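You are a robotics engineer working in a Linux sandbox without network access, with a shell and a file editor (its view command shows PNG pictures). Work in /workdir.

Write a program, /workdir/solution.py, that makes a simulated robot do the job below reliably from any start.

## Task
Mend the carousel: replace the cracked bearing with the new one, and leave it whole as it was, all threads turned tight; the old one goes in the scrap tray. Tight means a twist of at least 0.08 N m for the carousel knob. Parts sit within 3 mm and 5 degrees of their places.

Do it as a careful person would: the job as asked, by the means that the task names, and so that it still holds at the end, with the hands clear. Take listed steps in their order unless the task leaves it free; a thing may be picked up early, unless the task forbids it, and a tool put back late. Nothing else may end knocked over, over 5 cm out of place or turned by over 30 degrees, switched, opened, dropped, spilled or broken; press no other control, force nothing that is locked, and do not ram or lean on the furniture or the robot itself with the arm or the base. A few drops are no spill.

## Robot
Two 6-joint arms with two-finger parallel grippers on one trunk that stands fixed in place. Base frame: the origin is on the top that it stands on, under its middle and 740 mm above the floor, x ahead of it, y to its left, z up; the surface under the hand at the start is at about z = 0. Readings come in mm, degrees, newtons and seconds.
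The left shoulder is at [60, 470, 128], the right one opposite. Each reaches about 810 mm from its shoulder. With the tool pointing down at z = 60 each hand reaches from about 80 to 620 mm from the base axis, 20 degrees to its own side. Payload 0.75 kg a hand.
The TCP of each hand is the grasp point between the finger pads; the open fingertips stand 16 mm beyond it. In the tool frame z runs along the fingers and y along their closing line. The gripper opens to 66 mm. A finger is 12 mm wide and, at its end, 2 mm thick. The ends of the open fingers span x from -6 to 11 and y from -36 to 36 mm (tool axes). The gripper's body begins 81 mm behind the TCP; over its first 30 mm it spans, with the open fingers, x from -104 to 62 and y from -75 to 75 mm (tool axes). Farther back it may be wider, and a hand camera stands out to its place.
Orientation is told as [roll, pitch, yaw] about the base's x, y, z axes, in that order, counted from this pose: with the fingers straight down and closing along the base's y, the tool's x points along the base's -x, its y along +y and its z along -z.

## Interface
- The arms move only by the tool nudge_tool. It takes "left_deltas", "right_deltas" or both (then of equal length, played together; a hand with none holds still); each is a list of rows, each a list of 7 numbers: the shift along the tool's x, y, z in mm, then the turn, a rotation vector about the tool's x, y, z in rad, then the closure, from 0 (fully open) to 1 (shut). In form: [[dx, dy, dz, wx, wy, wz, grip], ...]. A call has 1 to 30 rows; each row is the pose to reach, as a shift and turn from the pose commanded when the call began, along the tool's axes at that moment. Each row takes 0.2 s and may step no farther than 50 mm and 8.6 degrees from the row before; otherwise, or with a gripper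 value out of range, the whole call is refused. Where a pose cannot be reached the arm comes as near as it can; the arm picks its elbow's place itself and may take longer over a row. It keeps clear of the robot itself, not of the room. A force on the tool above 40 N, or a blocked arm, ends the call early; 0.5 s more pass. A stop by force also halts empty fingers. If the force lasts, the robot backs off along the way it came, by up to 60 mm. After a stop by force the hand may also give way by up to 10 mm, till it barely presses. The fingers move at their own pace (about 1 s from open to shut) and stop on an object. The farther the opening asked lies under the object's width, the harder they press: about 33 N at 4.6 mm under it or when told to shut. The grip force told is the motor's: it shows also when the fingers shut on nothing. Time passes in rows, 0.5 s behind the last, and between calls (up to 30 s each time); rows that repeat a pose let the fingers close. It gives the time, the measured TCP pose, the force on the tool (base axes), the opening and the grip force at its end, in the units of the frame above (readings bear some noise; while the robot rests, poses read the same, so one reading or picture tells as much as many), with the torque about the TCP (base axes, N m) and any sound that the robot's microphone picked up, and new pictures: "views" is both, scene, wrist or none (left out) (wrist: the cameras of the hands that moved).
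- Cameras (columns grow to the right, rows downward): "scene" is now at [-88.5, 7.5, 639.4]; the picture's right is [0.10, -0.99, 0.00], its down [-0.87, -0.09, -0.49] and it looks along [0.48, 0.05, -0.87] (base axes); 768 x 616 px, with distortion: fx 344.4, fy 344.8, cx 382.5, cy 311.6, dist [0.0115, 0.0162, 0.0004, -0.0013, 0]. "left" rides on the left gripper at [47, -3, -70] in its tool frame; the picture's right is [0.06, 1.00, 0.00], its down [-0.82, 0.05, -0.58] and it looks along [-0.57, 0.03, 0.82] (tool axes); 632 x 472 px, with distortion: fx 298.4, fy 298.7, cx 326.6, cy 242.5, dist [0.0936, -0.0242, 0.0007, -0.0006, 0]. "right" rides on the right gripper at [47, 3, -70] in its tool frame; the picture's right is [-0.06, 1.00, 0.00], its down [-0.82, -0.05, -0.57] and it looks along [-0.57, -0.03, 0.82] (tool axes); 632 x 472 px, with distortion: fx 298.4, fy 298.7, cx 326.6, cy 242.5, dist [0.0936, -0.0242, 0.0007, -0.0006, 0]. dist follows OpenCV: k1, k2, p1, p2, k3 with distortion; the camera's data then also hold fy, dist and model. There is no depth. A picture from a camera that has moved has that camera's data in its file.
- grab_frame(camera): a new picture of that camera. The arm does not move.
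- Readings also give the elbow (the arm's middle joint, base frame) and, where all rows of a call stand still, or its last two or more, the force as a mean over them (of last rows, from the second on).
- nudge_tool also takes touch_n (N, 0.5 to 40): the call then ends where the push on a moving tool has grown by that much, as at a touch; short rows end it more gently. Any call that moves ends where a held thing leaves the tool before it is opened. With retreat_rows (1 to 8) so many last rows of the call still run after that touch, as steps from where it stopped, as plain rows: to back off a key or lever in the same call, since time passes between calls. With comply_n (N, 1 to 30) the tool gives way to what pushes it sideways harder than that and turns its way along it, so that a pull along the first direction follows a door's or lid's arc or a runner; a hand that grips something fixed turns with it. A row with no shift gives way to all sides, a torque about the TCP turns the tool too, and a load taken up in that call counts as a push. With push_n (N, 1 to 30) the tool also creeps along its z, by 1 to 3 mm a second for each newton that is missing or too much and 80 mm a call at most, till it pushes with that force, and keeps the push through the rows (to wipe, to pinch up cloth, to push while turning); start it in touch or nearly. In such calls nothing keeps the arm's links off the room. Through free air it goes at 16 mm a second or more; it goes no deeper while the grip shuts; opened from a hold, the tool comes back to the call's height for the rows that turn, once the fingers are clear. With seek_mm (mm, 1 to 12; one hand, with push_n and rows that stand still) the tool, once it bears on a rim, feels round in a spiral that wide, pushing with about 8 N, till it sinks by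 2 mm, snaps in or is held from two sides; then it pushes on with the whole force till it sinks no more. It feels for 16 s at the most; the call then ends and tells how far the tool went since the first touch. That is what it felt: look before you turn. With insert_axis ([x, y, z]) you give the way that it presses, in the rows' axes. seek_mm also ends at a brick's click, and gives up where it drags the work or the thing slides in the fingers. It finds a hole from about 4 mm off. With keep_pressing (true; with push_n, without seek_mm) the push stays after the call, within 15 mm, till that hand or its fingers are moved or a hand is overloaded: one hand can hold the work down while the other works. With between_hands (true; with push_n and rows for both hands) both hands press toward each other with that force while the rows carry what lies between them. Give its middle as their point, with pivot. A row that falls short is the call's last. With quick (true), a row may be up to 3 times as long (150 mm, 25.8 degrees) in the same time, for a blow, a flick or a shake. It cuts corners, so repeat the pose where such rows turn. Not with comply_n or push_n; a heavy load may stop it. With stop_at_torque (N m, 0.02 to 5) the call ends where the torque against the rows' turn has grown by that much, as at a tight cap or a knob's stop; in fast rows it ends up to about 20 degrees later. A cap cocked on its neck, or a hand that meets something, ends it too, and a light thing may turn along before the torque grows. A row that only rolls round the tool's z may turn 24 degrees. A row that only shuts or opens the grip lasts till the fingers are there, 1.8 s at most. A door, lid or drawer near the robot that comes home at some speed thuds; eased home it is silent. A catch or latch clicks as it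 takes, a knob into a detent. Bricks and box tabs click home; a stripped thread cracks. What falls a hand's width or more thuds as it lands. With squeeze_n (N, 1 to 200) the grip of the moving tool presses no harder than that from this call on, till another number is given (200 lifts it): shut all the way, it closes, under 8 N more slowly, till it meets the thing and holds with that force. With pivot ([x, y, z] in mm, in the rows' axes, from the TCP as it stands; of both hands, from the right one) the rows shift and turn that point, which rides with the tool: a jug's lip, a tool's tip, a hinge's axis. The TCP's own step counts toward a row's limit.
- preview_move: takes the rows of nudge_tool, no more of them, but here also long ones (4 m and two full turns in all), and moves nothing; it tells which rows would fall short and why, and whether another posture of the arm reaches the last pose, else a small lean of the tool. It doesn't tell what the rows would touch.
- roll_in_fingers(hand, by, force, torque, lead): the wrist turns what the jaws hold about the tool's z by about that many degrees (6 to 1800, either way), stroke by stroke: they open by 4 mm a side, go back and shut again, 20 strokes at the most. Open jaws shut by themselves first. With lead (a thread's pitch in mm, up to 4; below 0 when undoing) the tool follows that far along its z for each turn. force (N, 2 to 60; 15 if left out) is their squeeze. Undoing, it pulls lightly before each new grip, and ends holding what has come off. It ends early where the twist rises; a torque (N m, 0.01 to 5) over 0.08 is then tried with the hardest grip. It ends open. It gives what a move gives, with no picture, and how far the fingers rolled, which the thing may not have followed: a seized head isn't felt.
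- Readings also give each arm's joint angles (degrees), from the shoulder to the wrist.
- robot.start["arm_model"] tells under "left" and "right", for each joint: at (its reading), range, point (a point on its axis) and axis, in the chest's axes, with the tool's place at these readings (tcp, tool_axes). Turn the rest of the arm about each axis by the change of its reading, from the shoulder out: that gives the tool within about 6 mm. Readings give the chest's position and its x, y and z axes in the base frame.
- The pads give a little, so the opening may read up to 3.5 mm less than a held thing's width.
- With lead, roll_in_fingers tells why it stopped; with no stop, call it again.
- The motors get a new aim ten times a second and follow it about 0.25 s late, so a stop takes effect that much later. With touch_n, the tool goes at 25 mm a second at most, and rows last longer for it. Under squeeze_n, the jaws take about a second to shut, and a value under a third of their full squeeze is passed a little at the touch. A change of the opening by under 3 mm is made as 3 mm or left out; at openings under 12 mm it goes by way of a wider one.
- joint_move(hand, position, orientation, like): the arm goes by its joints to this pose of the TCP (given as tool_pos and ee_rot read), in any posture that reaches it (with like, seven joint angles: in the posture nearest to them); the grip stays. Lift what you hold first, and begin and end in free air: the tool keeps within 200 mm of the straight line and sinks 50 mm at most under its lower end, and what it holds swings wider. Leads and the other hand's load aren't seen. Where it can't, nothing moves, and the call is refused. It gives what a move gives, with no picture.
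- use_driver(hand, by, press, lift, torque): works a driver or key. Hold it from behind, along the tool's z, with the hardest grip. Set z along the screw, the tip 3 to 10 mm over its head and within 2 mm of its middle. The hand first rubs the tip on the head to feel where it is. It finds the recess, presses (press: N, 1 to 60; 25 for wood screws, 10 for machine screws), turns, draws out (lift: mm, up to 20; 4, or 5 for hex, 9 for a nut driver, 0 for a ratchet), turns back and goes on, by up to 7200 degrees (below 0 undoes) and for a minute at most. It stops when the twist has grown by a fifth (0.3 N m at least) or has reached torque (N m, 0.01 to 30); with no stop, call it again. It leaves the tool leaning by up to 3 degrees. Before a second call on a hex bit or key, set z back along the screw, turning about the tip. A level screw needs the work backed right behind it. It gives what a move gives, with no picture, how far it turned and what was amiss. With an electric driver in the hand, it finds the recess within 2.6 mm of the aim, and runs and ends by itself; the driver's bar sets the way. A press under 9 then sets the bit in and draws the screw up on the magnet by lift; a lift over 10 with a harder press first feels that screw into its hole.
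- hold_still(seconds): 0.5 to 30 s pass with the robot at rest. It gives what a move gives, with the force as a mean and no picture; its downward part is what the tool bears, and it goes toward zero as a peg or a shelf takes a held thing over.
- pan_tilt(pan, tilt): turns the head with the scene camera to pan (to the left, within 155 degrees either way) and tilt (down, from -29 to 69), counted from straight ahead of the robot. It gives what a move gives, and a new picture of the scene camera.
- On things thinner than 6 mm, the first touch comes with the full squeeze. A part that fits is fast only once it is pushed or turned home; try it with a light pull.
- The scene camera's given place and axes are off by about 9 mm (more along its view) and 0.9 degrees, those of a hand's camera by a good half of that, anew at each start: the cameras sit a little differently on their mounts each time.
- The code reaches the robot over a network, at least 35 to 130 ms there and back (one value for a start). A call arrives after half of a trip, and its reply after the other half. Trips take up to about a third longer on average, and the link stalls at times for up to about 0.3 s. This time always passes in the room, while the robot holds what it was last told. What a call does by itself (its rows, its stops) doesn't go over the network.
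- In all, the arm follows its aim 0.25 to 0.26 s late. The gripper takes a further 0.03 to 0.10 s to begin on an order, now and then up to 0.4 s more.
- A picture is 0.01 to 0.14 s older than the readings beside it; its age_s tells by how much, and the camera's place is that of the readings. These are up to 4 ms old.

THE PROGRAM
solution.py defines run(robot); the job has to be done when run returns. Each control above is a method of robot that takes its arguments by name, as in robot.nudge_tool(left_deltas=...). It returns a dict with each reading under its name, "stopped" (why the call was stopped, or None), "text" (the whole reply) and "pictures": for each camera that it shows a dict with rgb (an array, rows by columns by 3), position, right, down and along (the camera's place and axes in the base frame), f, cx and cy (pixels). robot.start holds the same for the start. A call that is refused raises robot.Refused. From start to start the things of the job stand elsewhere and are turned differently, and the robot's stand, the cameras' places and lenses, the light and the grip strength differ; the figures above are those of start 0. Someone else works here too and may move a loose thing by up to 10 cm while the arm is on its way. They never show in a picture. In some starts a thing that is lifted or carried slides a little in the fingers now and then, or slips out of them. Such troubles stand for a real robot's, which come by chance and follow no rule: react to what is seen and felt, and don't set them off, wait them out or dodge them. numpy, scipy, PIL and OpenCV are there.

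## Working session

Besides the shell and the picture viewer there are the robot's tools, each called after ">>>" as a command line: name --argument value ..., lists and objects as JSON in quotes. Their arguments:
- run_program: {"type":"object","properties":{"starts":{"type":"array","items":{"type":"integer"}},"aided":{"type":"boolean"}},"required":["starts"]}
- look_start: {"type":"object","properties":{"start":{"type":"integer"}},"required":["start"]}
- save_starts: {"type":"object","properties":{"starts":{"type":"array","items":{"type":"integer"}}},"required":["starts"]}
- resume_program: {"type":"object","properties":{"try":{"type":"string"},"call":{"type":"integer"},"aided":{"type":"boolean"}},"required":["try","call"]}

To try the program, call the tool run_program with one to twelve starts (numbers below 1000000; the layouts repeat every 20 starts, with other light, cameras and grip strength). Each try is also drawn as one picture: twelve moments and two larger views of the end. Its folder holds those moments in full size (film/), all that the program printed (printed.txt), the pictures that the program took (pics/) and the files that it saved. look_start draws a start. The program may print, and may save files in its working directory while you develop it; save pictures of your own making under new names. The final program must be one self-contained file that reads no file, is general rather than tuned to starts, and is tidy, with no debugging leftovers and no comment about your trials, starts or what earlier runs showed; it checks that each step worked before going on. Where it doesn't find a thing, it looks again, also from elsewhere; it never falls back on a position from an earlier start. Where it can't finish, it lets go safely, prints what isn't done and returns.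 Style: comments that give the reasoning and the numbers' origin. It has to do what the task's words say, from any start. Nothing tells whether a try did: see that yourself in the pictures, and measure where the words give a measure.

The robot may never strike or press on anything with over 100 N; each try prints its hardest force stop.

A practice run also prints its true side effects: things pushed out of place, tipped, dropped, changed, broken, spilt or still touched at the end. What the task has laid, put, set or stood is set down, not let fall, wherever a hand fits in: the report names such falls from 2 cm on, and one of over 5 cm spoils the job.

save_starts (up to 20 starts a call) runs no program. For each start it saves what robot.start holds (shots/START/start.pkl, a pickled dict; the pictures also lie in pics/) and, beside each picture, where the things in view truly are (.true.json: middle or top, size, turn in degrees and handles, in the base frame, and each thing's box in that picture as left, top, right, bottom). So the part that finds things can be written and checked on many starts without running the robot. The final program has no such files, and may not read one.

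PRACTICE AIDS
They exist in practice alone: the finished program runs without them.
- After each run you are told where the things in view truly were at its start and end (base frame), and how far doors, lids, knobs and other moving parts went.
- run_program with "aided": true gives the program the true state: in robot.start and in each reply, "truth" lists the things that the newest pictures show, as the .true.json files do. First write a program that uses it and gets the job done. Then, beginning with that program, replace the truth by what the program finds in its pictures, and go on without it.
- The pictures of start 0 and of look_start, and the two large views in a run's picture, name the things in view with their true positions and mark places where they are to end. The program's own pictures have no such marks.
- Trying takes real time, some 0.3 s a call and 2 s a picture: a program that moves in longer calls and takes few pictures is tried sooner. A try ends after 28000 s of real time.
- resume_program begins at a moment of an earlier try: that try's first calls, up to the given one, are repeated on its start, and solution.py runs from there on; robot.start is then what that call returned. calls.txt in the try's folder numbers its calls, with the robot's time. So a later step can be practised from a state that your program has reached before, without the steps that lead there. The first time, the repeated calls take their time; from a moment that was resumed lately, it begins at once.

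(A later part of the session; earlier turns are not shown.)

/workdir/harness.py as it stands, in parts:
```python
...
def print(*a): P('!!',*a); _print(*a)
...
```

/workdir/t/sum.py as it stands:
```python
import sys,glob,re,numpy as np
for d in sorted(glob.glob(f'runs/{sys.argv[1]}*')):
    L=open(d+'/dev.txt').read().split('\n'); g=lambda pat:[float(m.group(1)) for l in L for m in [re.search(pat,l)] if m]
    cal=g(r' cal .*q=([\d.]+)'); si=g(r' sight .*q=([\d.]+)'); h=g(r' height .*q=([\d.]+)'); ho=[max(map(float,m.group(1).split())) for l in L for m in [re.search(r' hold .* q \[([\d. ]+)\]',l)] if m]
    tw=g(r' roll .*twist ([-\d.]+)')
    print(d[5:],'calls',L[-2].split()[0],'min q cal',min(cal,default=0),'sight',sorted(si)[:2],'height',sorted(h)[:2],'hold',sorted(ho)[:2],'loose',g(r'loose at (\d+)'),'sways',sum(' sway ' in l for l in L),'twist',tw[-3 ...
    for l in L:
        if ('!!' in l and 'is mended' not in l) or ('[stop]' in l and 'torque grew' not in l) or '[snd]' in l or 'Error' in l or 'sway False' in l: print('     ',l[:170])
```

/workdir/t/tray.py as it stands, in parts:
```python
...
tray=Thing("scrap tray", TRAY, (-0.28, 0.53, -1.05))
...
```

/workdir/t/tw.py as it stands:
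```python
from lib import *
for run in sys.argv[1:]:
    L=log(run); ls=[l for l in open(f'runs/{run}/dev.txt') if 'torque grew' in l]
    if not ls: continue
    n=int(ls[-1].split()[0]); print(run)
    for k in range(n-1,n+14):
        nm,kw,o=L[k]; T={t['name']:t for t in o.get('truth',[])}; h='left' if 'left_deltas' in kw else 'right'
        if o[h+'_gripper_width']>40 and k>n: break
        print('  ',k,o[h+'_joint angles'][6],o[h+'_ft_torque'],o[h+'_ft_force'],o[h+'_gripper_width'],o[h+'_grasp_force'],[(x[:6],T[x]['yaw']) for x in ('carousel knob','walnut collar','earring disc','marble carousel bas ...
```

>>> run_program --starts '[92,97,100,101,102,103,104,105,106,107,108,109]' --aided true

```text
start 92: the program ran to its end; ended at 1217 s after 746 calls; force stops 0; side effects: none; picture: runs/036_start92/film.png
truly, at the start (base frame, mm): new bearing middle [201.0, -47.0, 8.0], turned 62.0 degrees; ring dish middle [250.0, 150.0, 63.0], turned -90.0 degrees; earring disc middle [250.0, 150.0, 124.0], turned -90.0 degrees; walnut collar middle [250.0, 150.0, 142.0], turned -90.0 degrees; carousel knob middle [250.0, 150.0, 162.0], turned -90.0 degrees; scrap top [364.0, -131.0, 4.0], turned -57.0 degrees; marble carousel base middle [250.0, 150.0, 79.0], turned -90.0 degrees; scrap tray middle [364.0, -131.0, 15.0], turned -57.0 degrees; leaflet middle [556.0, 134.0, 133.0], turned -89.0 degrees
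truly, at the end (base frame, mm): ring dish middle [254.0, 152.0, 63.0], turned -90.0 degrees; earring disc middle [254.0, 151.0, 124.0], turned -90.0 degrees; walnut collar middle [254.0, 151.0, 142.0], turned -89.0 degrees; carousel knob middle [254.0, 151.0, 162.0], turned 99.0 degrees; cracked bearing middle [363.0, -122.0, 12.0], turned -115.0 degrees; scrap top [365.0, -130.0, 4.0], turned -57.0 degrees; ball of yarn middle [590.0, -410.0, 39.0], turned -78.0 degrees; marble carousel base middle [254.0, 151.0, 79.0], turned -87.0 degrees
The carousel is mended, and the cracked bearing is in the scrap tray.

start 97: the program ran to its end; ended at 1309 s after 774 calls; force stops 0; side effects: none; picture: runs/036_start97/film.png
truly, at the start (base frame, mm): new bearing middle [165.0, -66.0, 8.0], turned -59.0 degrees; ring dish middle [200.0, 100.0, 63.0], turned -90.0 degrees; earring disc middle [200.0, 100.0, 124.0], turned -90.0 degrees; walnut collar middle [200.0, 100.0, 142.0], turned -90.0 degrees; carousel knob middle [200.0, 100.0, 162.0], turned -90.0 degrees; scrap top [280.0, -106.0, 4.0], turned -90.0 degrees; leaflet middle [460.0, -19.0, 133.0], turned -87.0 degrees; scrap tray middle [280.0, -106.0, 15.0], turned -90.0 degrees; marble carousel base middle [200.0, 100.0, 79.0], turned -90.0 degrees
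truly, at the end (base frame, mm): ring dish middle [201.0, 103.0, 63.0], turned -88.0 degrees; earring disc middle [201.0, 103.0, 124.0], turned -86.0 degrees; walnut collar middle [201.0, 103.0, 142.0], turned -82.0 degrees; carousel knob middle [200.0, 103.0, 162.0], turned 140.0 degrees; cracked bearing middle [284.0, -105.0, 12.0], turned -145.0 degrees; scrap top [282.0, -105.0, 4.0], turned -90.0 degrees; ball of yarn middle [540.0, -460.0, 39.0], turned -78.0 degrees; thread spool middle [540.0, 640.0, 22.0], turned -90.0 degrees; thread spool middle [540.0, 700.0, 22.0], turned -90.0 degrees
The carousel is mended, and the cracked bearing is in the scrap tray.

start 100: the program ran to its end; ended at 1211 s after 770 calls; force stops 0; side effects: none; picture: runs/036_start100/film.png
truly, at the start (base frame, mm): new bearing middle [239.0, -128.0, 8.0], turned -87.0 degrees; ring dish middle [300.0, 150.0, 63.0], turned -90.0 degrees; earring disc middle [300.0, 150.0, 124.0], turned -90.0 degrees; walnut collar middle [300.0, 150.0, 142.0], turned -90.0 degrees; carousel knob middle [300.0, 150.0, 162.0], turned -90.0 degrees; scrap top [354.0, -14.0, 4.0], turned 162.0 degrees; scrap tray middle [354.0, -14.0, 15.0], turned 162.0 degrees; marble carousel base middle [300.0, 150.0, 79.0], turned -90.0 degrees; leaflet middle [590.0, 154.0, 133.0], turned -95.0 degrees
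truly, at the end (base frame, mm): ring dish middle [301.0, 150.0, 63.0], turned -95.0 degrees; earring disc middle [302.0, 150.0, 124.0], turned -95.0 degrees; walnut collar middle [301.0, 150.0, 142.0], turned -97.0 degrees; carousel knob middle [301.0, 150.0, 162.0], turned 141.0 degrees; cracked bearing middle [359.0, -6.0, 12.0], turned -106.0 degrees; scrap top [355.0, -13.0, 4.0], turned 162.0 degrees; marble carousel base middle [301.0, 150.0, 79.0], turned -92.0 degrees; ball of yarn middle [640.0, -410.0, 39.0], turned -78.0 degrees
Trouble: the earring disc is not where it was.
The carousel is mended, and the cracked bearing is in the scrap tray.

start 101: the program ran to its end; ended at 1184 s after 736 calls; force stops 0; side effects: none; picture: runs/036_start101/film.png
truly, at the start (base frame, mm): new bearing middle [290.0, -34.0, 8.0], turned 26.0 degrees; ring dish middle [300.0, 100.0, 63.0], turned -90.0 degrees; earring disc middle [300.0, 100.0, 124.0], turned -90.0 degrees; walnut collar middle [300.0, 100.0, 142.0], turned -90.0 degrees; carousel knob middle [300.0, 100.0, 162.0], turned -90.0 degrees; scrap top [306.0, -177.0, 4.0], turned -72.0 degrees; marble carousel base middle [300.0, 100.0, 79.0], turned -90.0 degrees; scrap tray middle [306.0, -177.0, 15.0], turned -72.0 degrees; leaflet middle [536.0, 149.0, 133.0], turned -94.0 degrees
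truly, at the end (base frame, mm): ring dish middle [301.0, 100.0, 63.0], turned -89.0 degrees; earring disc middle [301.0, 100.0, 124.0], turned -90.0 degrees; walnut collar middle [300.0, 101.0, 142.0], turned -92.0 degrees; carousel knob middle [301.0, 101.0, 162.0], turned 142.0 degrees; cracked bearing middle [311.0, -177.0, 12.0], turned -136.0 degrees; scrap top [306.0, -176.0, 4.0], turned -72.0 degrees; scrap tray middle [306.0, -176.0, 15.0], turned -72.0 degrees; ball of yarn middle [640.0, -460.0, 39.0], turned -78.0 degrees
The carousel is mended, and the cracked bearing is in the scrap tray.

start 102: the program ran to its end; ended at 1176 s after 735 calls; force stops 0; side effects: none; picture: runs/036_start102/film.png
truly, at the start (base frame, mm): new bearing middle [338.0, 22.0, 8.0], turned -17.0 degrees; ring dish middle [250.0, 150.0, 63.0], turned -90.0 degrees; earring disc middle [250.0, 150.0, 124.0], turned -90.0 degrees; walnut collar middle [250.0, 150.0, 142.0], turned -90.0 degrees; carousel knob middle [250.0, 150.0, 162.0], turned -90.0 degrees; scrap top [196.0, -132.0, 4.0], turned 135.0 degrees; scrap tray middle [196.0, -132.0, 15.0], turned 135.0 degrees; marble carousel base middle [250.0, 150.0, 79.0], turned -90.0 degrees; leaflet middle [526.0, 249.0, 133.0], turned -92.0 degrees
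truly, at the end (base frame, mm): ring dish middle [251.0, 152.0, 63.0], turned -90.0 degrees; earring disc middle [251.0, 153.0, 124.0], turned -90.0 degrees; walnut collar middle [251.0, 153.0, 142.0], turned -103.0 degrees; carousel knob middle [251.0, 153.0, 162.0], turned 140.0 degrees; cracked bearing middle [197.0, -128.0, 12.0], turned -97.0 degrees; scrap top [197.0, -130.0, 4.0], turned 135.0 degrees; leaflet middle [526.0, 249.0, 133.0], turned -92.0 degrees; ball of yarn middle [590.0, -410.0, 39.0], turned -78.0 degrees; marble carousel base middle [251.0, 153.0, 79.0], turned -89.0 degrees
The carousel is mended, and the cracked bearing is in the scrap tray.

start 103: the program ran to its end; ended at 1221 s after 755 calls; force stops 0; side effects: none; picture: runs/036_start103/film.png
truly, at the start (base frame, mm): new bearing middle [273.0, -37.0, 8.0], turned 97.0 degrees; ring dish middle [300.0, 100.0, 63.0], turned -90.0 degrees; earring disc middle [300.0, 100.0, 124.0], turned -90.0 degrees; walnut collar middle [300.0, 100.0, 142.0], turned -90.0 degrees; carousel knob middle [300.0, 100.0, 162.0], turned -90.0 degrees; scrap top [446.0, -117.0, 4.0], turned -103.0 degrees; marble carousel base middle [300.0, 100.0, 79.0], turned -90.0 degrees; leaflet middle [558.0, 202.0, 133.0], turned -83.0 degrees; scrap tray middle [446.0, -117.0, 15.0], turned -103.0 degrees
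truly, at the end (base frame, mm): ring dish middle [302.0, 99.0, 63.0], turned -93.0 degrees; earring disc middle [302.0, 99.0, 124.0], turned -91.0 degrees; walnut collar middle [302.0, 99.0, 142.0], turned -94.0 degrees; carousel knob middle [302.0, 100.0, 162.0], turned -126.0 degrees; cracked bearing middle [449.0, -118.0, 12.0], turned -162.0 degrees; scrap top [447.0, -117.0, 4.0], turned -103.0 degrees; leaflet middle [558.0, 202.0, 133.0], turned -83.0 degrees; ball of yarn middle [640.0, -460.0, 39.0], turned -78.0 degrees
The carousel is mended, and the cracked bearing is in the scrap tray.

start 104: the program ran to its end; ended at 1187 s after 747 calls; force stops 0; side effects: none; picture: runs/036_start104/film.png
truly, at the start (base frame, mm): new bearing middle [95.0, -120.0, 8.0], turned 8.0 degrees; ring dish middle [200.0, 50.0, 63.0], turned -90.0 degrees; earring disc middle [200.0, 50.0, 124.0], turned -90.0 degrees; walnut collar middle [200.0, 50.0, 142.0], turned -90.0 degrees; carousel knob middle [200.0, 50.0, 162.0], turned -90.0 degrees; scrap top [247.0, -132.0, 4.0], turned -15.0 degrees; scrap tray middle [247.0, -132.0, 15.0], turned -15.0 degrees; leaflet middle [448.0, 47.0, 133.0], turned -92.0 degrees; marble carousel base middle [200.0, 50.0, 79.0], turned -90.0 degrees
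truly, at the end (base frame, mm): ring dish middle [199.0, 50.0, 63.0], turned -90.0 degrees; earring disc middle [199.0, 50.0, 124.0], turned -90.0 degrees; walnut collar middle [199.0, 51.0, 142.0], turned -88.0 degrees; carousel knob middle [199.0, 51.0, 162.0], turned 139.0 degrees; cracked bearing middle [253.0, -126.0, 12.0], turned -104.0 degrees; scrap top [248.0, -131.0, 4.0], turned -15.0 degrees; ball of yarn middle [540.0, -510.0, 39.0], turned -78.0 degrees; thread spool middle [540.0, 590.0, 22.0], turned -90.0 degrees; thread spool middle [540.0, 650.0, 22.0], turned -90.0 degrees
The carousel is mended, and the cracked bearing is in the scrap tray.

start 105: the program ran to its end; ended at 1160 s after 719 calls; force stops 0; side effects: none; picture: runs/036_start105/film.png
truly, at the start (base frame, mm): new bearing middle [230.0, -18.0, 8.0], turned -137.0 degrees; ring dish middle [250.0, 100.0, 63.0], turned -90.0 degrees; earring disc middle [250.0, 100.0, 124.0], turned -90.0 degrees; walnut collar middle [250.0, 100.0, 142.0], turned -90.0 degrees; carousel knob middle [250.0, 100.0, 162.0], turned -90.0 degrees; scrap top [344.0, -162.0, 4.0], turned -106.0 degrees; leaflet middle [502.0, 211.0, 133.0], turned -99.0 degrees; marble carousel base middle [250.0, 100.0, 79.0], turned -90.0 degrees; scrap tray middle [344.0, -162.0, 15.0], turned -106.0 degrees
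truly, at the end (base frame, mm): ring dish middle [251.0, 101.0, 63.0], turned -88.0 degrees; earring disc middle [250.0, 101.0, 124.0], turned -86.0 degrees; walnut collar middle [250.0, 101.0, 142.0], turned -87.0 degrees; carousel knob middle [251.0, 102.0, 162.0], turned 142.0 degrees; cracked bearing middle [353.0, -160.0, 12.0], turned -155.0 degrees; scrap top [346.0, -160.0, 4.0], turned -106.0 degrees; leaflet middle [502.0, 211.0, 133.0], turned -99.0 degrees; ball of yarn middle [590.0, -460.0, 39.0], turned -78.0 degrees; scrap tray middle [346.0, -160.0, 15.0], turned -106.0 degrees; thread spool middle [590.0, 640.0, 22.0], turned -90.0 degrees
The carousel is mended, and the cracked bearing is in the scrap tray.

start 106: the program ran to its end; ended at 1207 s after 729 calls; force stops 0; side effects: none; picture: runs/036_start106/film.png
truly, at the start (base frame, mm): new bearing middle [288.0, -287.0, 8.0], turned 45.0 degrees; ring dish middle [250.0, 0.0, 63.0], turned -90.0 degrees; earring disc middle [250.0, 0.0, 124.0], turned -90.0 degrees; walnut collar middle [250.0, 0.0, 142.0], turned -90.0 degrees; carousel knob middle [250.0, 0.0, 162.0], turned -90.0 degrees; scrap top [260.0, -161.0, 4.0], turned 9.0 degrees; scrap tray middle [260.0, -161.0, 15.0], turned 9.0 degrees; thread spool middle [590.0, 540.0, 22.0], turned -90.0 degrees; thread spool middle [590.0, 600.0, 22.0], turned -90.0 degrees; marble carousel base middle [250.0, 0.0, 79.0], turned -90.0 degrees
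truly, at the end (base frame, mm): ring dish middle [251.0, 2.0, 63.0], turned -88.0 degrees; earring disc middle [250.0, 1.0, 124.0], turned -92.0 degrees; walnut collar middle [251.0, 2.0, 142.0], turned -89.0 degrees; carousel knob middle [251.0, 1.0, 162.0], turned 141.0 degrees; cracked bearing middle [261.0, -152.0, 12.0], turned -90.0 degrees; scrap top [261.0, -159.0, 4.0], turned 9.0 degrees; ball of yarn middle [590.0, -560.0, 39.0], turned -78.0 degrees; thread spool middle [590.0, 540.0, 22.0], turned -90.0 degrees; scrap tray middle [261.0, -159.0, 15.0], turned 9.0 degrees; thread spool middle [590.0, 600.0, 22.0], turned -90.0 degrees
The carousel is mended, and the cracked bearing is in the scrap tray.

start 107: the program ran to its end; ended at 1220 s after 773 calls; force stops 0; side effects: none; picture: runs/036_start107/film.png
truly, at the start (base frame, mm): new bearing middle [220.0, -125.0, 8.0], turned -8.0 degrees; ring dish middle [300.0, 150.0, 63.0], turned -90.0 degrees; earring disc middle [300.0, 150.0, 124.0], turned -90.0 degrees; walnut collar middle [300.0, 150.0, 142.0], turned -90.0 degrees; carousel knob middle [300.0, 150.0, 162.0], turned -90.0 degrees; scrap top [330.0, -55.0, 4.0], turned -68.0 degrees; marble carousel base middle [300.0, 150.0, 79.0], turned -90.0 degrees; scrap tray middle [330.0, -55.0, 15.0], turned -68.0 degrees; leaflet middle [606.0, 104.0, 133.0], turned -89.0 degrees
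truly, at the end (base frame, mm): ring dish middle [300.0, 151.0, 63.0], turned -94.0 degrees; earring disc middle [299.0, 150.0, 124.0], turned -95.0 degrees; walnut collar middle [300.0, 150.0, 142.0], turned -93.0 degrees; carousel knob middle [299.0, 151.0, 162.0], turned 139.0 degrees; cracked bearing middle [336.0, -54.0, 12.0], turned -47.0 degrees; scrap top [330.0, -54.0, 4.0], turned -68.0 degrees; marble carousel base middle [299.0, 151.0, 79.0], turned -93.0 degrees; ball of yarn middle [640.0, -410.0, 39.0], turned -78.0 degrees
Trouble: the scrap tray is not where it was.
The carousel is mended, and the cracked bearing is in the scrap tray.

start 108: the program ran to its end; ended at 1429 s after 838 calls; force stops 0; side effects: none; picture: runs/036_start108/film.png
truly, at the start (base frame, mm): new bearing middle [88.0, -200.0, 8.0], turned -148.0 degrees; ring dish middle [250.0, 50.0, 63.0], turned -90.0 degrees; earring disc middle [250.0, 50.0, 124.0], turned -90.0 degrees; walnut collar middle [250.0, 50.0, 142.0], turned -90.0 degrees; carousel knob middle [250.0, 50.0, 162.0], turned -90.0 degrees; scrap top [314.0, -151.0, 4.0], turned 98.0 degrees; marble carousel base middle [250.0, 50.0, 79.0], turned -90.0 degrees; scrap tray middle [314.0, -151.0, 15.0], turned 98.0 degrees; leaflet middle [518.0, 57.0, 133.0], turned -80.0 degrees
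truly, at the end (base frame, mm): ring dish middle [248.0, 56.0, 63.0], turned -89.0 degrees; earring disc middle [248.0, 56.0, 124.0], turned -83.0 degrees; walnut collar middle [248.0, 56.0, 142.0], turned -85.0 degrees; carousel knob middle [248.0, 57.0, 162.0], turned 140.0 degrees; cracked bearing middle [321.0, -149.0, 12.0], turned -152.0 degrees; scrap top [315.0, -150.0, 4.0], turned 98.0 degrees; ball of yarn middle [590.0, -510.0, 39.0], turned -78.0 degrees; scrap tray middle [315.0, -150.0, 15.0], turned 98.0 degrees; thread spool middle [590.0, 590.0, 22.0], turned -90.0 degrees
The carousel is mended, and the cracked bearing is in the scrap tray.

start 109: the program ran to its end; ended at 1202 s after 737 calls; force stops 0; side effects: none; picture: runs/036_start109/film.png
truly, at the start (base frame, mm): new bearing middle [276.0, -57.0, 8.0], turned -76.0 degrees; ring dish middle [300.0, 100.0, 63.0], turned -90.0 degrees; earring disc middle [300.0, 100.0, 124.0], turned -90.0 degrees; walnut collar middle [300.0, 100.0, 142.0], turned -90.0 degrees; carousel knob middle [300.0, 100.0, 162.0], turned -90.0 degrees; scrap top [129.0, -38.0, 4.0], turned 77.0 degrees; leaflet middle [495.0, 191.0, 133.0], turned -88.0 degrees; marble carousel base middle [300.0, 100.0, 79.0], turned -90.0 degrees; scrap tray middle [129.0, -38.0, 15.0], turned 77.0 degrees
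truly, at the end (base frame, mm): ring dish middle [300.0, 98.0, 63.0], turned -91.0 degrees; earring disc middle [301.0, 98.0, 124.0], turned -91.0 degrees; walnut collar middle [300.0, 99.0, 142.0], turned -92.0 degrees; carousel knob middle [300.0, 99.0, 162.0], turned -129.0 degrees; cracked bearing middle [123.0, -35.0, 12.0], turned -23.0 degrees; scrap top [129.0, -36.0, 4.0], turned 76.0 degrees; leaflet middle [495.0, 191.0, 133.0], turned -88.0 degrees; ball of yarn middle [640.0, -460.0, 39.0], turned -78.0 degrees
The carousel is mended, and the cracked bearing is in the scrap tray.
```

```bash
cd /workdir; python t/sum.py 036 2>&1 | cut -c1-200; ./py t/knob.py 036 2>&1 | cut -c1-160; grep -n -E "tray" runs/036_start107/dev.txt | cut -c1-220 | head -12; grep "==" runs/036_start108/dev.txt | tr '\n' ';' | cut -c1-1300
```

```text
036_start100 calls 770 min q cal 0.75 sight [0.02, 0.25] height [0.25, 0.68] hold [0.68, 0.69] loose [26.0] sways 0 twist [0.24, 0.28, 0.29]
      516 !! Trouble: the earring disc is not where it was.
036_start101 calls 736 min q cal 0.77 sight [0.64, 0.65] height [0.68, 0.7] hold [0.71, 0.72] loose [18.0] sways 0 twist [0.16, 0.21, 0.38]
036_start102 calls 735 min q cal 0.77 sight [0.59, 0.61] height [0.69, 0.74] hold [0.63, 0.69] loose [22.0] sways 3 twist [0.2, 0.25, 0.3]
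036_start103 calls 755 min q cal 0.71 sight [0.58, 0.6] height [0.65, 0.69] hold [0.65, 0.67] loose [18.0] sways 0 twist [0.17, 0.16, 0.28]
036_start104 calls 747 min q cal 0.8 sight [0.66, 0.66] height [0.73, 0.74] hold [0.66, 0.67] loose [20.0] sways 1 twist [0.23, 0.27, 0.32]
036_start105 calls 719 min q cal 0.7 sight [0.67, 0.68] height [0.67, 0.67] hold [0.65, 0.68] loose [20.0] sways 0 twist [0.19, 0.2, 0.28]
036_start106 calls 729 min q cal 0.79 sight [0.52, 0.6] height [0.69, 0.71] hold [0.71, 0.71] loose [20.0] sways 0 twist [0.18, 0.25, 0.28]
036_start107 calls 773 min q cal 0.73 sight [0.48, 0.65] height [0.69, 0.7] hold [0.68, 0.7] loose [24.0] sways 1 twist [0.21, 0.24, 0.28]
      322 !! Trouble: the scrap tray is not where it was.
036_start108 calls 838 min q cal 0.76 sight [0.65, 0.68] height [0.71, 0.73] hold [0.72, 0.73] loose [18.0] sways 0 twist [0.23, 0.21, 0.23]
036_start109 calls 737 min q cal 0.71 sight [0.64, 0.64] height [0.74, 0.76] hold [0.67, 0.69] loose [20.0] sways 1 twist [0.19, 0.26, 0.65]
036_start92 calls 746 min q cal 0.72 sight [0.56, 0.61] height [0.68, 0.7] hold [0.64, 0.64] loose [28.0] sways 2 twist [0.18, 0.22, 0.36]
036_start97 calls 774 min q cal 0.72 sight [0.63, 0.64] height [0.65, 0.66] hold [0.63, 0.64] loose [20.0] sways 1 twist [0.22, 0.24, 0.29]
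036_start100 0 miss [-0.35  0.36] rel [-0.14 -0.07] 0.2 same-roll [-0.02 -0.05] 0.1 z 157.5 true [0. 0.] 157.0 TOP
036_start101 0 miss [0.28 0.89] rel [0.55 0.1 ] 0.6 same-roll [0.52 0.14] 0.5 z 156.0 true [1. 0.] 155.0 IN
036_start102 0 miss [-0.1  -0.08] rel [-0.17 -0.71] 0.7 same-roll [-0.12 -0.68] 0.7 z 155.5 true [ 0. -1.] 155.0 IN
036_start103 0 miss [-0.89 -0.31] rel [1.05 0.48] 1.2 same-roll [1.04 0.5 ] 1.2 z 158.1 true [1. 0.] 158.0 TOP
036_start104 0 miss [0.5  0.53] rel [-0.28 -0.97] 1.0 same-roll [-0.16 -1.09] 1.1 z 158.4 true [ 0. -2.] 158.0 TOP
036_start104 1 miss [0.33 0.13] rel [-0.52 -0.53] 0.7 same-roll [-0.61 -0.47] 0.8 z 157.5 true [-1.  0.] 157.0 TOP
036_start105 0 miss [0.33 0.56] rel [0.07 0.04] 0.1 same-roll [0.15 0.02] 0.1 z 154.6 true [0. 0.] 155.0 IN
036_start106 0 miss [-0.15  0.71] rel [-0.1  -0.07] 0.1 same-roll [-0.08 -0.08] 0.1 z 155.6 true [ 0. -1.] 155.0 IN
036_start107 0 miss [-0.14  0.51] rel [0.03 0.18] 0.2 same-roll [-0.02  0.29] 0.3 z 155.3 true [0. 1.] 155.0 IN
036_start108 0 miss [ 0.16 -0.01] rel [0.8  0.41] 0.9 same-roll [0.86 0.35] 0.9 z 155.5 true [0. 0.] 155.0 IN
036_start109 0 miss [0.59 0.59] rel [-0.39 -0.76] 0.9 same-roll [-0.34 -0.76] 0.8 z 157.8 true [ 0. -2.] 158.0 TOP
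036_start92 0 miss [-0.04 -0.27] rel [ 0.59 -0.65] 0.9 same-roll [ 0.69 -0.63] 0.9 z 159.0 true [1. 0.] 158.0 TOP
036_start97 0 miss [-0.45  0.45] rel [ 0.67 -0.67] 0.9 same-roll [ 0.67 -0.63] 0.9 z 158.8 true [ 0. -2.] 158.0 TOP
036_start97 1 miss [0.29 0.32] rel [-0.47 -0.65] 0.8 same-roll [-0.49 -0.57] 0.7 z 155.4 true [-1.  0.] 155.0 IN
16:32 == locate scrap tray t=83
17:33   find scrap tray (np.float64(0.45), array([367.99, 150.65,   0.09]), array([-0., -0.,  1.])) [([330.0, -55.0, 15.0], -68.0, 0, 31)]
219:322   sight l scrap tray q=0.48 [371.67 131.69   0.1 ] d [  3.68 -18.96   0.1 ] lean [ 0.01 -0.03] [([330.0, -55.0, 15.0], -68.0, 0, 322)]
220:322 !! Trouble: the scrap tray is not where it was.
236:345 == locate scrap tray t=569
237:346   find scrap tray (np.float64(0.8), array([333.09, -54.64,   2.16]), array([0., 0., 1.])) [([330.0, -55.0, 15.0], -68.0, 0, 325)]
249:363   sight l scrap tray q=0.90 [330.08 -53.52  -1.1 ] d [-3.01  1.12 -1.1 ] lean [-0.01  0.11] [([330.0, -55.0, 15.0], -68.0, 0, 363)]
554:771   sight l scrap tray q=0.87 [330.12 -53.51  -0.57] d [0.04 0.01 0.53] lean [-0.14  0.61] [([330.0, -54.0, 15.0], -68.0, 0, 771)]
556:773 !! The carousel is mended, and the cracked bearing is in the scrap tray.
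0 == clear_hands t=0;6 == locate carousel t=5;37 == back_on_spindle new bearing t=106;37 == locate scrap tray t=106;39 == look_for new bearing t=109;52 == pull_off carousel knob t=146;159 == set_down t=327;175 == pull_off walnut collar t=354;193 == set_down t=385;209 == pull_off earring disc t=406;224 == set_down t=430;239 == pull_off spacer sleeve t=449;252 == set_down t=470;267 == pull_off ring dish t=491;284 == set_down t=522;299 == hold_down t=541;312 == pull_off cracked bearing t=563;341 == scrap t=614;344 == set_down t=619;358 == put_on new bearing t=638;358 == fetch new bearing t=638;358 == pick_up new bearing t=638;372 == set_down t=663;395 == pick_up new bearing t=697;454 == put_on ring dish t=786;460 == pick_up ring dish t=802;513 == put_on spacer sleeve t=874;518 == pick_up spacer sleeve t=881;567 == put_on earring disc t=951;573 == pick_up earring disc t=959;621 == put_on walnut collar t=1029;627 == pick_up walnut collar t=1037;668 == put_on carousel knob t=1095;674 == pick_up carousel knob t=1103;691 == start_thread t=1132;710 == tighten t=1162;831 == inspect t=1409;
```

```bash
cd /workdir && awk '$1>=765' runs/036_start108/dev.txt | grep -E "roll|height|stop|snd" | cut -c1-150 | sed -e 's/\[(\[/(/' | awk '{printf "%s\n",$0}' | cut -c1-140 | awk 'NR<=70' | sed -e 's/False w//' -e 's/F \[[^]]*\]//' ; echo; ./py t/tw.py 036_start109 | cut -c1-200
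```

```text
765   height carousel knob True 152.0 q=0.89 (250.0, 56.0, 165.0], 26.0, 0, 765)]
776   roll 150  23.5 [251.91  55.25 165.02] twist 0.04  (250.0, 56.0, 164.0], 88.0, 0, 776)]
778   roll -150  50.5 [251.81  54.24 166.54] twist -0.02  (250.0, 56.0, 164.0], 88.0, 0, 778)]
779   height carousel knob True 151.4 q=0.90 (250.0, 56.0, 164.0], 88.0, 0, 779)]
790   roll 150  25.8 [247.39  57.12 170.37] twist 0.07  (248.0, 56.0, 163.0], 149.0, 0, 790)]
792   roll -150  49.8 [249.29  56.73 171.66] twist -0.03  (248.0, 56.0, 163.0], 149.0, 0, 792)]
793   height carousel knob True 150.2 q=0.93 (248.0, 56.0, 163.0], 149.0, 0, 793)]
799   roll 150  26.0 [248.69  56.05 168.82] twist 0.04  (248.0, 56.0, 162.0], -151.0, 0, 799)]
801   roll -150  50.0 [248.5   55.25 170.63] twist -0.04  (248.0, 56.0, 162.0], -151.0, 0, 801)]
802   height carousel knob True 149.4 q=0.90 (248.0, 56.0, 162.0], -151.0, 0, 802)]
811    [stop] stopped in row 10 (left hand): the torque grew by the amount asked; the commanded pose is now the measured one
811   roll 150 True w 25.8 [248.3   56.23 169.56] twist -0.2  (248.0, 56.0, 162.0], 145.0, 0, 811)]
812   roll -84  25.8 [248.3   56.23 169.56] twist -0.06  (248.0, 56.0, 162.0], 145.0, 0, 812)]
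813   roll -83  25.8 [248.4   56.13 169.56] twist 0.19  (248.0, 56.0, 162.0], 144.0, 0, 813)]
814   roll -82  25.8 [248.4   56.13 169.56] twist 0.22  (248.0, 56.0, 162.0], 143.0, 0, 814)]
815   roll -81  25.8 [248.4   56.13 169.56] twist 0.2  (248.0, 56.0, 162.0], 142.0, 0, 815)]
816   roll -80  25.8 [248.4   56.13 169.56] twist 0.19  (248.0, 56.0, 162.0], 141.0, 0, 816)]
817   roll -79  25.8 [248.4   56.23 169.57] twist 0.19  (248.0, 56.0, 162.0], 140.0, 0, 817)]
818   roll -78  25.8 [248.4   56.23 169.57] twist 0.17  (248.0, 56.0, 162.0], 139.0, 0, 818)]
819   roll -77  25.8 [248.3   56.23 169.57] twist 0.24  (248.0, 56.0, 162.0], 139.0, 0, 819)]
820   roll -76  25.8 [248.2   56.22 169.58] twist 0.2  (248.0, 56.0, 162.0], 139.0, 0, 820)]
821   roll -75  25.8 [248.3   56.23 169.57] twist 0.19  (248.0, 56.0, 162.0], 139.0, 0, 821)]
822   roll -74  25.8 [248.3   56.33 169.57] twist 0.22  (248.0, 56.0, 162.0], 139.0, 0, 822)]
823   roll -73  25.8 [248.3   56.33 169.57] twist 0.2  (248.0, 56.0, 162.0], 139.0, 0, 823)]
824   roll -72  26.0 [248.5   56.33 169.57] twist 0.18  (248.0, 56.0, 162.0], 139.0, 0, 824)]
825   roll -71  26.0 [248.6   56.33 169.57] twist 0.21  (248.0, 56.0, 162.0], 139.0, 0, 825)]
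826   roll -70  26.0 [248.6   56.23 169.57] twist 0.23  (248.0, 56.0, 162.0], 139.0, 0, 826)]
827   roll -69  26.0 [248.6   56.23 169.57] twist 0.21  (248.0, 56.0, 162.0], 139.0, 0, 827)]
828   roll -68  26.0 [248.6   56.23 169.67] twist 0.23  (248.0, 56.0, 162.0], 139.0, 0, 828)]
833   height carousel knob True 149.0 q=0.82 (248.0, 57.0, 162.0], 140.0, 0, 833)]

036_start109
   714 151.2 [-0.05, 0.0, 0.02] [-0.6, 0.8, -0.3] 24.9 22.7 [('carous', -92.0), ('walnut', -92.0), ('earrin', -91.0), ('marble', -91.0)]
   715 122.6 [-0.14, -0.19, -0.2] [-0.1, 0.3, -0.6] 24.9 22.6 [('carous', -121.0), ('walnut', -92.0), ('earrin', -91.0), ('marble', -91.0)]
   716 122.7 [-0.12, -0.16, -0.03] [-0.6, 0.4, -0.7] 24.9 22.6 [('carous', -121.0), ('walnut', -92.0), ('earrin', -91.0), ('marble', -91.0)]
   717 122.3 [-0.14, -0.21, 0.19] [-2.2, 0.6, -0.4] 24.9 22.5 [('carous', -121.0), ('walnut', -92.0), ('earrin', -91.0), ('marble', -91.0)]
   718 121.2 [-0.11, -0.16, 0.18] [-0.5, 1.2, -1.3] 24.9 22.9 [('carous', -122.0), ('walnut', -92.0), ('earrin', -91.0), ('marble', -91.0)]
   719 120.2 [-0.04, -0.17, 0.2] [-0.6, -0.3, -1.4] 24.9 22.3 [('carous', -123.0), ('walnut', -92.0), ('earrin', -91.0), ('marble', -91.0)]
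   720 119.3 [-0.12, -0.18, 0.2] [-1.4, 1.5, -4.2] 24.9 22.6 [('carous', -124.0), ('walnut', -92.0), ('earrin', -91.0), ('marble', -91.0)]
   721 118.5 [-0.01, 0.0, 0.22] [-0.2, -2.1, 1.6] 24.9 22.0 [('carous', -125.0), ('walnut', -92.0), ('earrin', -91.0), ('marble', -91.0)]
   722 117.1 [-0.06, -0.09, 0.19] [-1.0, 0.2, -0.3] 24.9 22.5 [('carous', -126.0), ('walnut', -92.0), ('earrin', -91.0), ('marble', -91.0)]
   723 116.0 [-0.08, -0.17, 0.17] [-0.2, 0.8, -2.3] 24.9 22.6 [('carous', -127.0), ('walnut', -92.0), ('earrin', -91.0), ('marble', -91.0)]
   724 115.3 [-0.05, 0.02, 0.19] [-1.1, 1.2, -0.2] 24.9 23.1 [('carous', -128.0), ('walnut', -92.0), ('earrin', -91.0), ('marble', -91.0)]
   725 114.4 [-0.1, -0.13, 0.26] [-1.8, 1.8, -1.9] 24.9 22.4 [('carous', -129.0), ('walnut', -92.0), ('earrin', -91.0), ('marble', -91.0)]
   726 114.3 [-0.11, -0.19, 0.64] [-1.7, 1.6, -2.5] 24.9 22.7 [('carous', -129.0), ('walnut', -92.0), ('earrin', -91.0), ('marble', -91.0)]
   727 114.4 [-0.01, -0.12, -0.13] [1.7, -3.8, -5.3] 24.9 22.3 [('carous', -129.0), ('walnut', -92.0), ('earrin', -91.0), ('marble', -91.0)]
```

```bash
cd /workdir && cat t/trayset.py t/tray2.py | head -50; ls runs/036_start107/fits | head -20; cp runs/036_start107/fits/0033_find.jpg v/b.jpg; python - <<'E'
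import cv2
a=cv2.imread('/workdir/v/b.jpg'); print(a.shape); cv2.imwrite('/workdir/v/a.png',a[300:800,450:1150])
E
```

```text
# collects head views (after calibration) with the true tray pose in the program's frame
from lib import *
out=[]
for d in sorted(glob.glob('/workdir/runs/02[4-9]*')+glob.glob('/workdir/runs/03*')):
    run=os.path.basename(d)
    try:
        ks=sorted(int(f[:-4]) for f in os.listdir(d+'/snap')); j=state(run,ks[1]); L=log(run)
        if j.carousel.pose is None or ks[1]<25: continue
    except Exception as e: continue
    ns=[i for i in range(25,len(L)) if 'scene' in L[i][2].get('pictures',{}) and L[i][1].get('pan')==0]
    T0=truth(run,ks[1]); off=np.r_[j.carousel.pose.p[:2]-T0['marble carousel base']['centre'][:2],0]
    for n in sorted({ns[0],ns[-1]}) if ns else []:
        T=truth(run,n); _,_,v=view_at(run,n,j)
        if n!=ns[0] and T.get('cracked bearing',{}).get('centre',[0,0,99])[2]>20: continue
        p=L[n][2]['pictures']['scene']; out.append((run,n,p,v.camera.p,v.camera.R,level(np.array(T['scrap'].get('top') or T['scrap']['centre']))+off,T['scrap']['yaw']))
pickle.dump(out,open('t/trayset.pkl','wb')); print(len(out))
from lib import *
def mk(P,key):
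    edges=[]
    for out, far, half in ((X, 120, 90), (-X, 120, 90), (Y, 90, 120), (-Y, 90, 120)):
        foot, along = out * far / 2, np.cross(UP, out) * (half / 2 - 9)
        for middle, side in [(foot-P['f']*out, out)]*key+[ (foot + P['h'] * UP-P['o']*out, -out), (foot + P['h'] * UP - P['w'] * out, out)]:
            edges.append((middle - along, middle + along, side))
    return [(Edges(edges),0)]
for key in (0,1):
  fits=[]; P=dict(f=0,h=29,o=0,w=3.5)
  for run in ['023_start10','024_start31','024_start34','024_start37','024_start38']:
    for l in open(f'runs/{run}/dev.txt'):
        if 'sight r scrap tray' in l:
            n=int(l.split()[0]); j,a,v=view_at(run,n); t=truth(run,n)['scrap tray']
            oth=[(BEARING,a.tool@j.old.held)] if a.opening<40 else []
            fr=j.carousel.pose.p[:2]-truth(run,n)['marble carousel base']['centre'][:2]
            f=Fit(v,mk(P,key),Pose([*(t['centre'][:2]+fr),0],turn(np.radians(t['yaw'])*UP)),spread_of([3,3,1.5],[.5,.5,2]),oth); v.maps=[]; fits.append((f,key))
  ba(fits,P,mk,['o','w','h']+['f']*key,10,0.3)
  print(np.round([f.pose.p[2] for f,_ in fits],1))
  grid([overlay(f.view,[f],2,crop=(400,400)) for f,_ in fits],4)
0007_find.jpg
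0008_cal.jpg
0010_cal.jpg
0012_cal.jpg
0014_cal.jpg
0016_cal.jpg
0018_cal.jpg
0021_cal.jpg
0025_cal.jpg
0027_cal.jpg
0029_cal.jpg
0031_cal.jpg
0033_find.jpg
0038_recog.jpg
0044_carousel.jpg
0046_carousel.jpg
0048_carousel.jpg
0052_carousel.jpg
0052_height.jpg
0065_carousel.jpg
(1232, 1536, 3)
```

View /workdir/v/a.png

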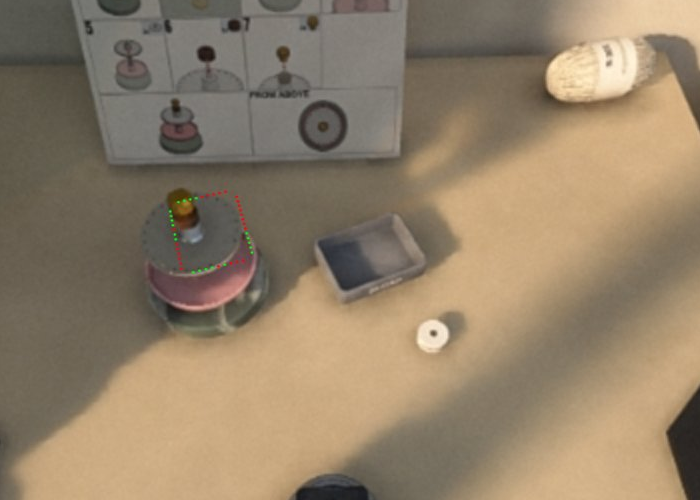

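```bash
cd /workdir && cat t/tray.py; ./py t/trayset.py
```

```text
from lib import *
from multiprocessing import Pool
D=pickle.load(open('t/trayset.pkl','rb'))
tray=Thing("scrap tray", TRAY, (-0.28, 0.53, -1.05))
def mk(d):
    run,n,p,cp,cR,pos,yaw=d; v=View(dict(p,rgb=cv2.imdecode(p['rgb'],1)[:,:,::-1].copy())); v.camera=Pose(cp,cR); return v
def one(d):
    v=mk(d); S=Survey(v); good=[];bad=[(0,)]
    for k,(sc,place) in enumerate(S.patches(tray,20)[:2]):
        for yaw in np.arange(0,np.pi,np.pi/12):
            f=best_fit(v,tray.stack(),Pose(place,turn(yaw*UP)),spread_of([17,17,6],[1,1,8]),good=0.45)
            dy=(np.degrees(np.arctan2(f.pose.R[1,0],f.pose.R[0,0]))-d[6]+90)%180-90
            i=S.filling(f,tray); r=(f.score*i,f.score,f.quality,i,k,round(dy),round(norm(level(f.pose.p-d[5]))))
            (good if abs(dy)<14 and r[-1]<12 else bad).append(tuple(round(float(x),2) for x in r))
    return d[0],d[1],max(good,default=None),max(bad)
if __name__=='__main__':
    cv2.setNumThreads(1)
    R=Pool(4).map(one,D)
    R.sort(key=lambda r:(r[2][0] if r[2] else 0)/(r[3][0]+.01))
    for r in R[:6]: print(*r)
    print('min good',[min(r[2][i] for r in R if r[2]) for i in range(4)],'max good rank',max(r[2][4] for r in R if r[2]),'max bad',max(r[3][0] for r in R))
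118
```

```bash
cd /workdir && sed -i 's/S.patches(tray,20)\[:2\]/S.patches(tray,20)[:4]/; s/Pool(4)/Pool(2)/' t/tray.py && python - <<'E'
s=open('/workdir/t/tray.py').read()
s=s.replace("return d[0],d[1],max(good,default=None),max(bad)","return d[0],d[1],max(good,default=None),max(bad),max([b for b in bad[1:] if b[-1]>40],key=lambda b:b[2],default=(0,0,0))")
s+="""    pickle.dump(R,open('t/trayres.pkl','wb'))
    print('good q',np.percentile([r[2][2] for r in R if r[2]],[0,2,10,50]),'good sf',np.percentile([r[2][0] for r in R if r[2]],[0,2,10,50]))
    for r in sorted(R,key=lambda r:-r[4][2])[:6]: print('far bad',r[0],r[1],r[4],'good',r[2])
    print('ranks',np.bincount([int(r[2][4]) for r in R if r[2]]))
"""
open('/workdir/t/tray.py','w').write(s)
E
time ./py t/tray.py
```

```text
032_start73 665 None (0.44, 0.78, 0.79, 0.56, 0.0, 0.0, 13.0) (0.22, 0.48, 0.53, 0.46, 2.0, 52.0, 311.0)
032_start73 33 (0.62, 0.98, 0.98, 0.64, 0.0, 0.0, 7.0) (0.46, 0.72, 0.73, 0.63, 0.0, -1.0, 13.0) (0.14, 0.45, 0.54, 0.31, 1.0, 75.0, 195.0)
036_start107 347 (0.33, 0.78, 0.86, 0.43, 1.0, 0.0, 5.0) (0.23, 0.39, 0.4, 0.6, 0.0, -19.0, 287.0) (0.03, 0.36, 0.53, 0.09, 2.0, -78.0, 686.0)
031_start65 34 (0.45, 0.53, 0.54, 0.86, 0.0, 0.0, 3.0) (0.28, 0.46, 0.52, 0.61, 0.0, 15.0, 18.0) (0.09, 0.49, 0.57, 0.18, 2.0, 54.0, 646.0)
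024_start36 34 (0.81, 0.93, 0.94, 0.87, 0.0, 0.0, 4.0) (0.49, 0.73, 0.75, 0.66, 0.0, 0.0, 16.0) (-0.0, 0.54, 0.6, -0.0, 2.0, 24.0, 300.0)
026_start39 33 (0.56, 0.64, 0.65, 0.88, 0.0, -1.0, 2.0) (0.3, 0.61, 0.77, 0.49, 0.0, 90.0, 25.0) (0.17, 0.49, 0.53, 0.35, 2.0, 13.0, 693.0)
min good [0.33, 0.53, 0.54, 0.43] max good rank 1.0 max bad 0.49
good q [0.54 0.64 0.73 0.88] good sf [0.33 0.53 0.58 0.73]
far bad 033_start89 33 (0.32, 0.71, 0.74, 0.45, 1.0, 12.0, 908.0) good (0.71, 0.81, 0.82, 0.88, 0.0, -1.0, 7.0)
far bad 024_start31 739 (0.0, 0.61, 0.68, 0.0, 3.0, 73.0, 487.0) good (0.69, 0.88, 0.88, 0.78, 0.0, 0.0, 2.0)
far bad 029_start54 719 (-0.16, 0.57, 0.66, -0.28, 3.0, -85.0, 874.0) good (0.79, 0.93, 0.94, 0.85, 0.0, -1.0, 2.0)
far bad 029_start54 38 (-0.15, 0.57, 0.66, -0.27, 3.0, -85.0, 877.0) good (0.8, 0.87, 0.89, 0.92, 0.0, -1.0, 3.0)
far bad 032_start78 38 (-0.07, 0.59, 0.65, -0.11, 3.0, 16.0, 939.0) good (0.75, 0.82, 0.86, 0.91, 0.0, 0.0, 2.0)
far bad 030_start55 663 (0.14, 0.47, 0.64, 0.3, 1.0, 62.0, 319.0) good (0.67, 0.83, 0.83, 0.81, 0.0, 0.0, 2.0)
ranks [114   3]
real	2m14.960s
user	4m20.973s
sys	0m2.440s
```

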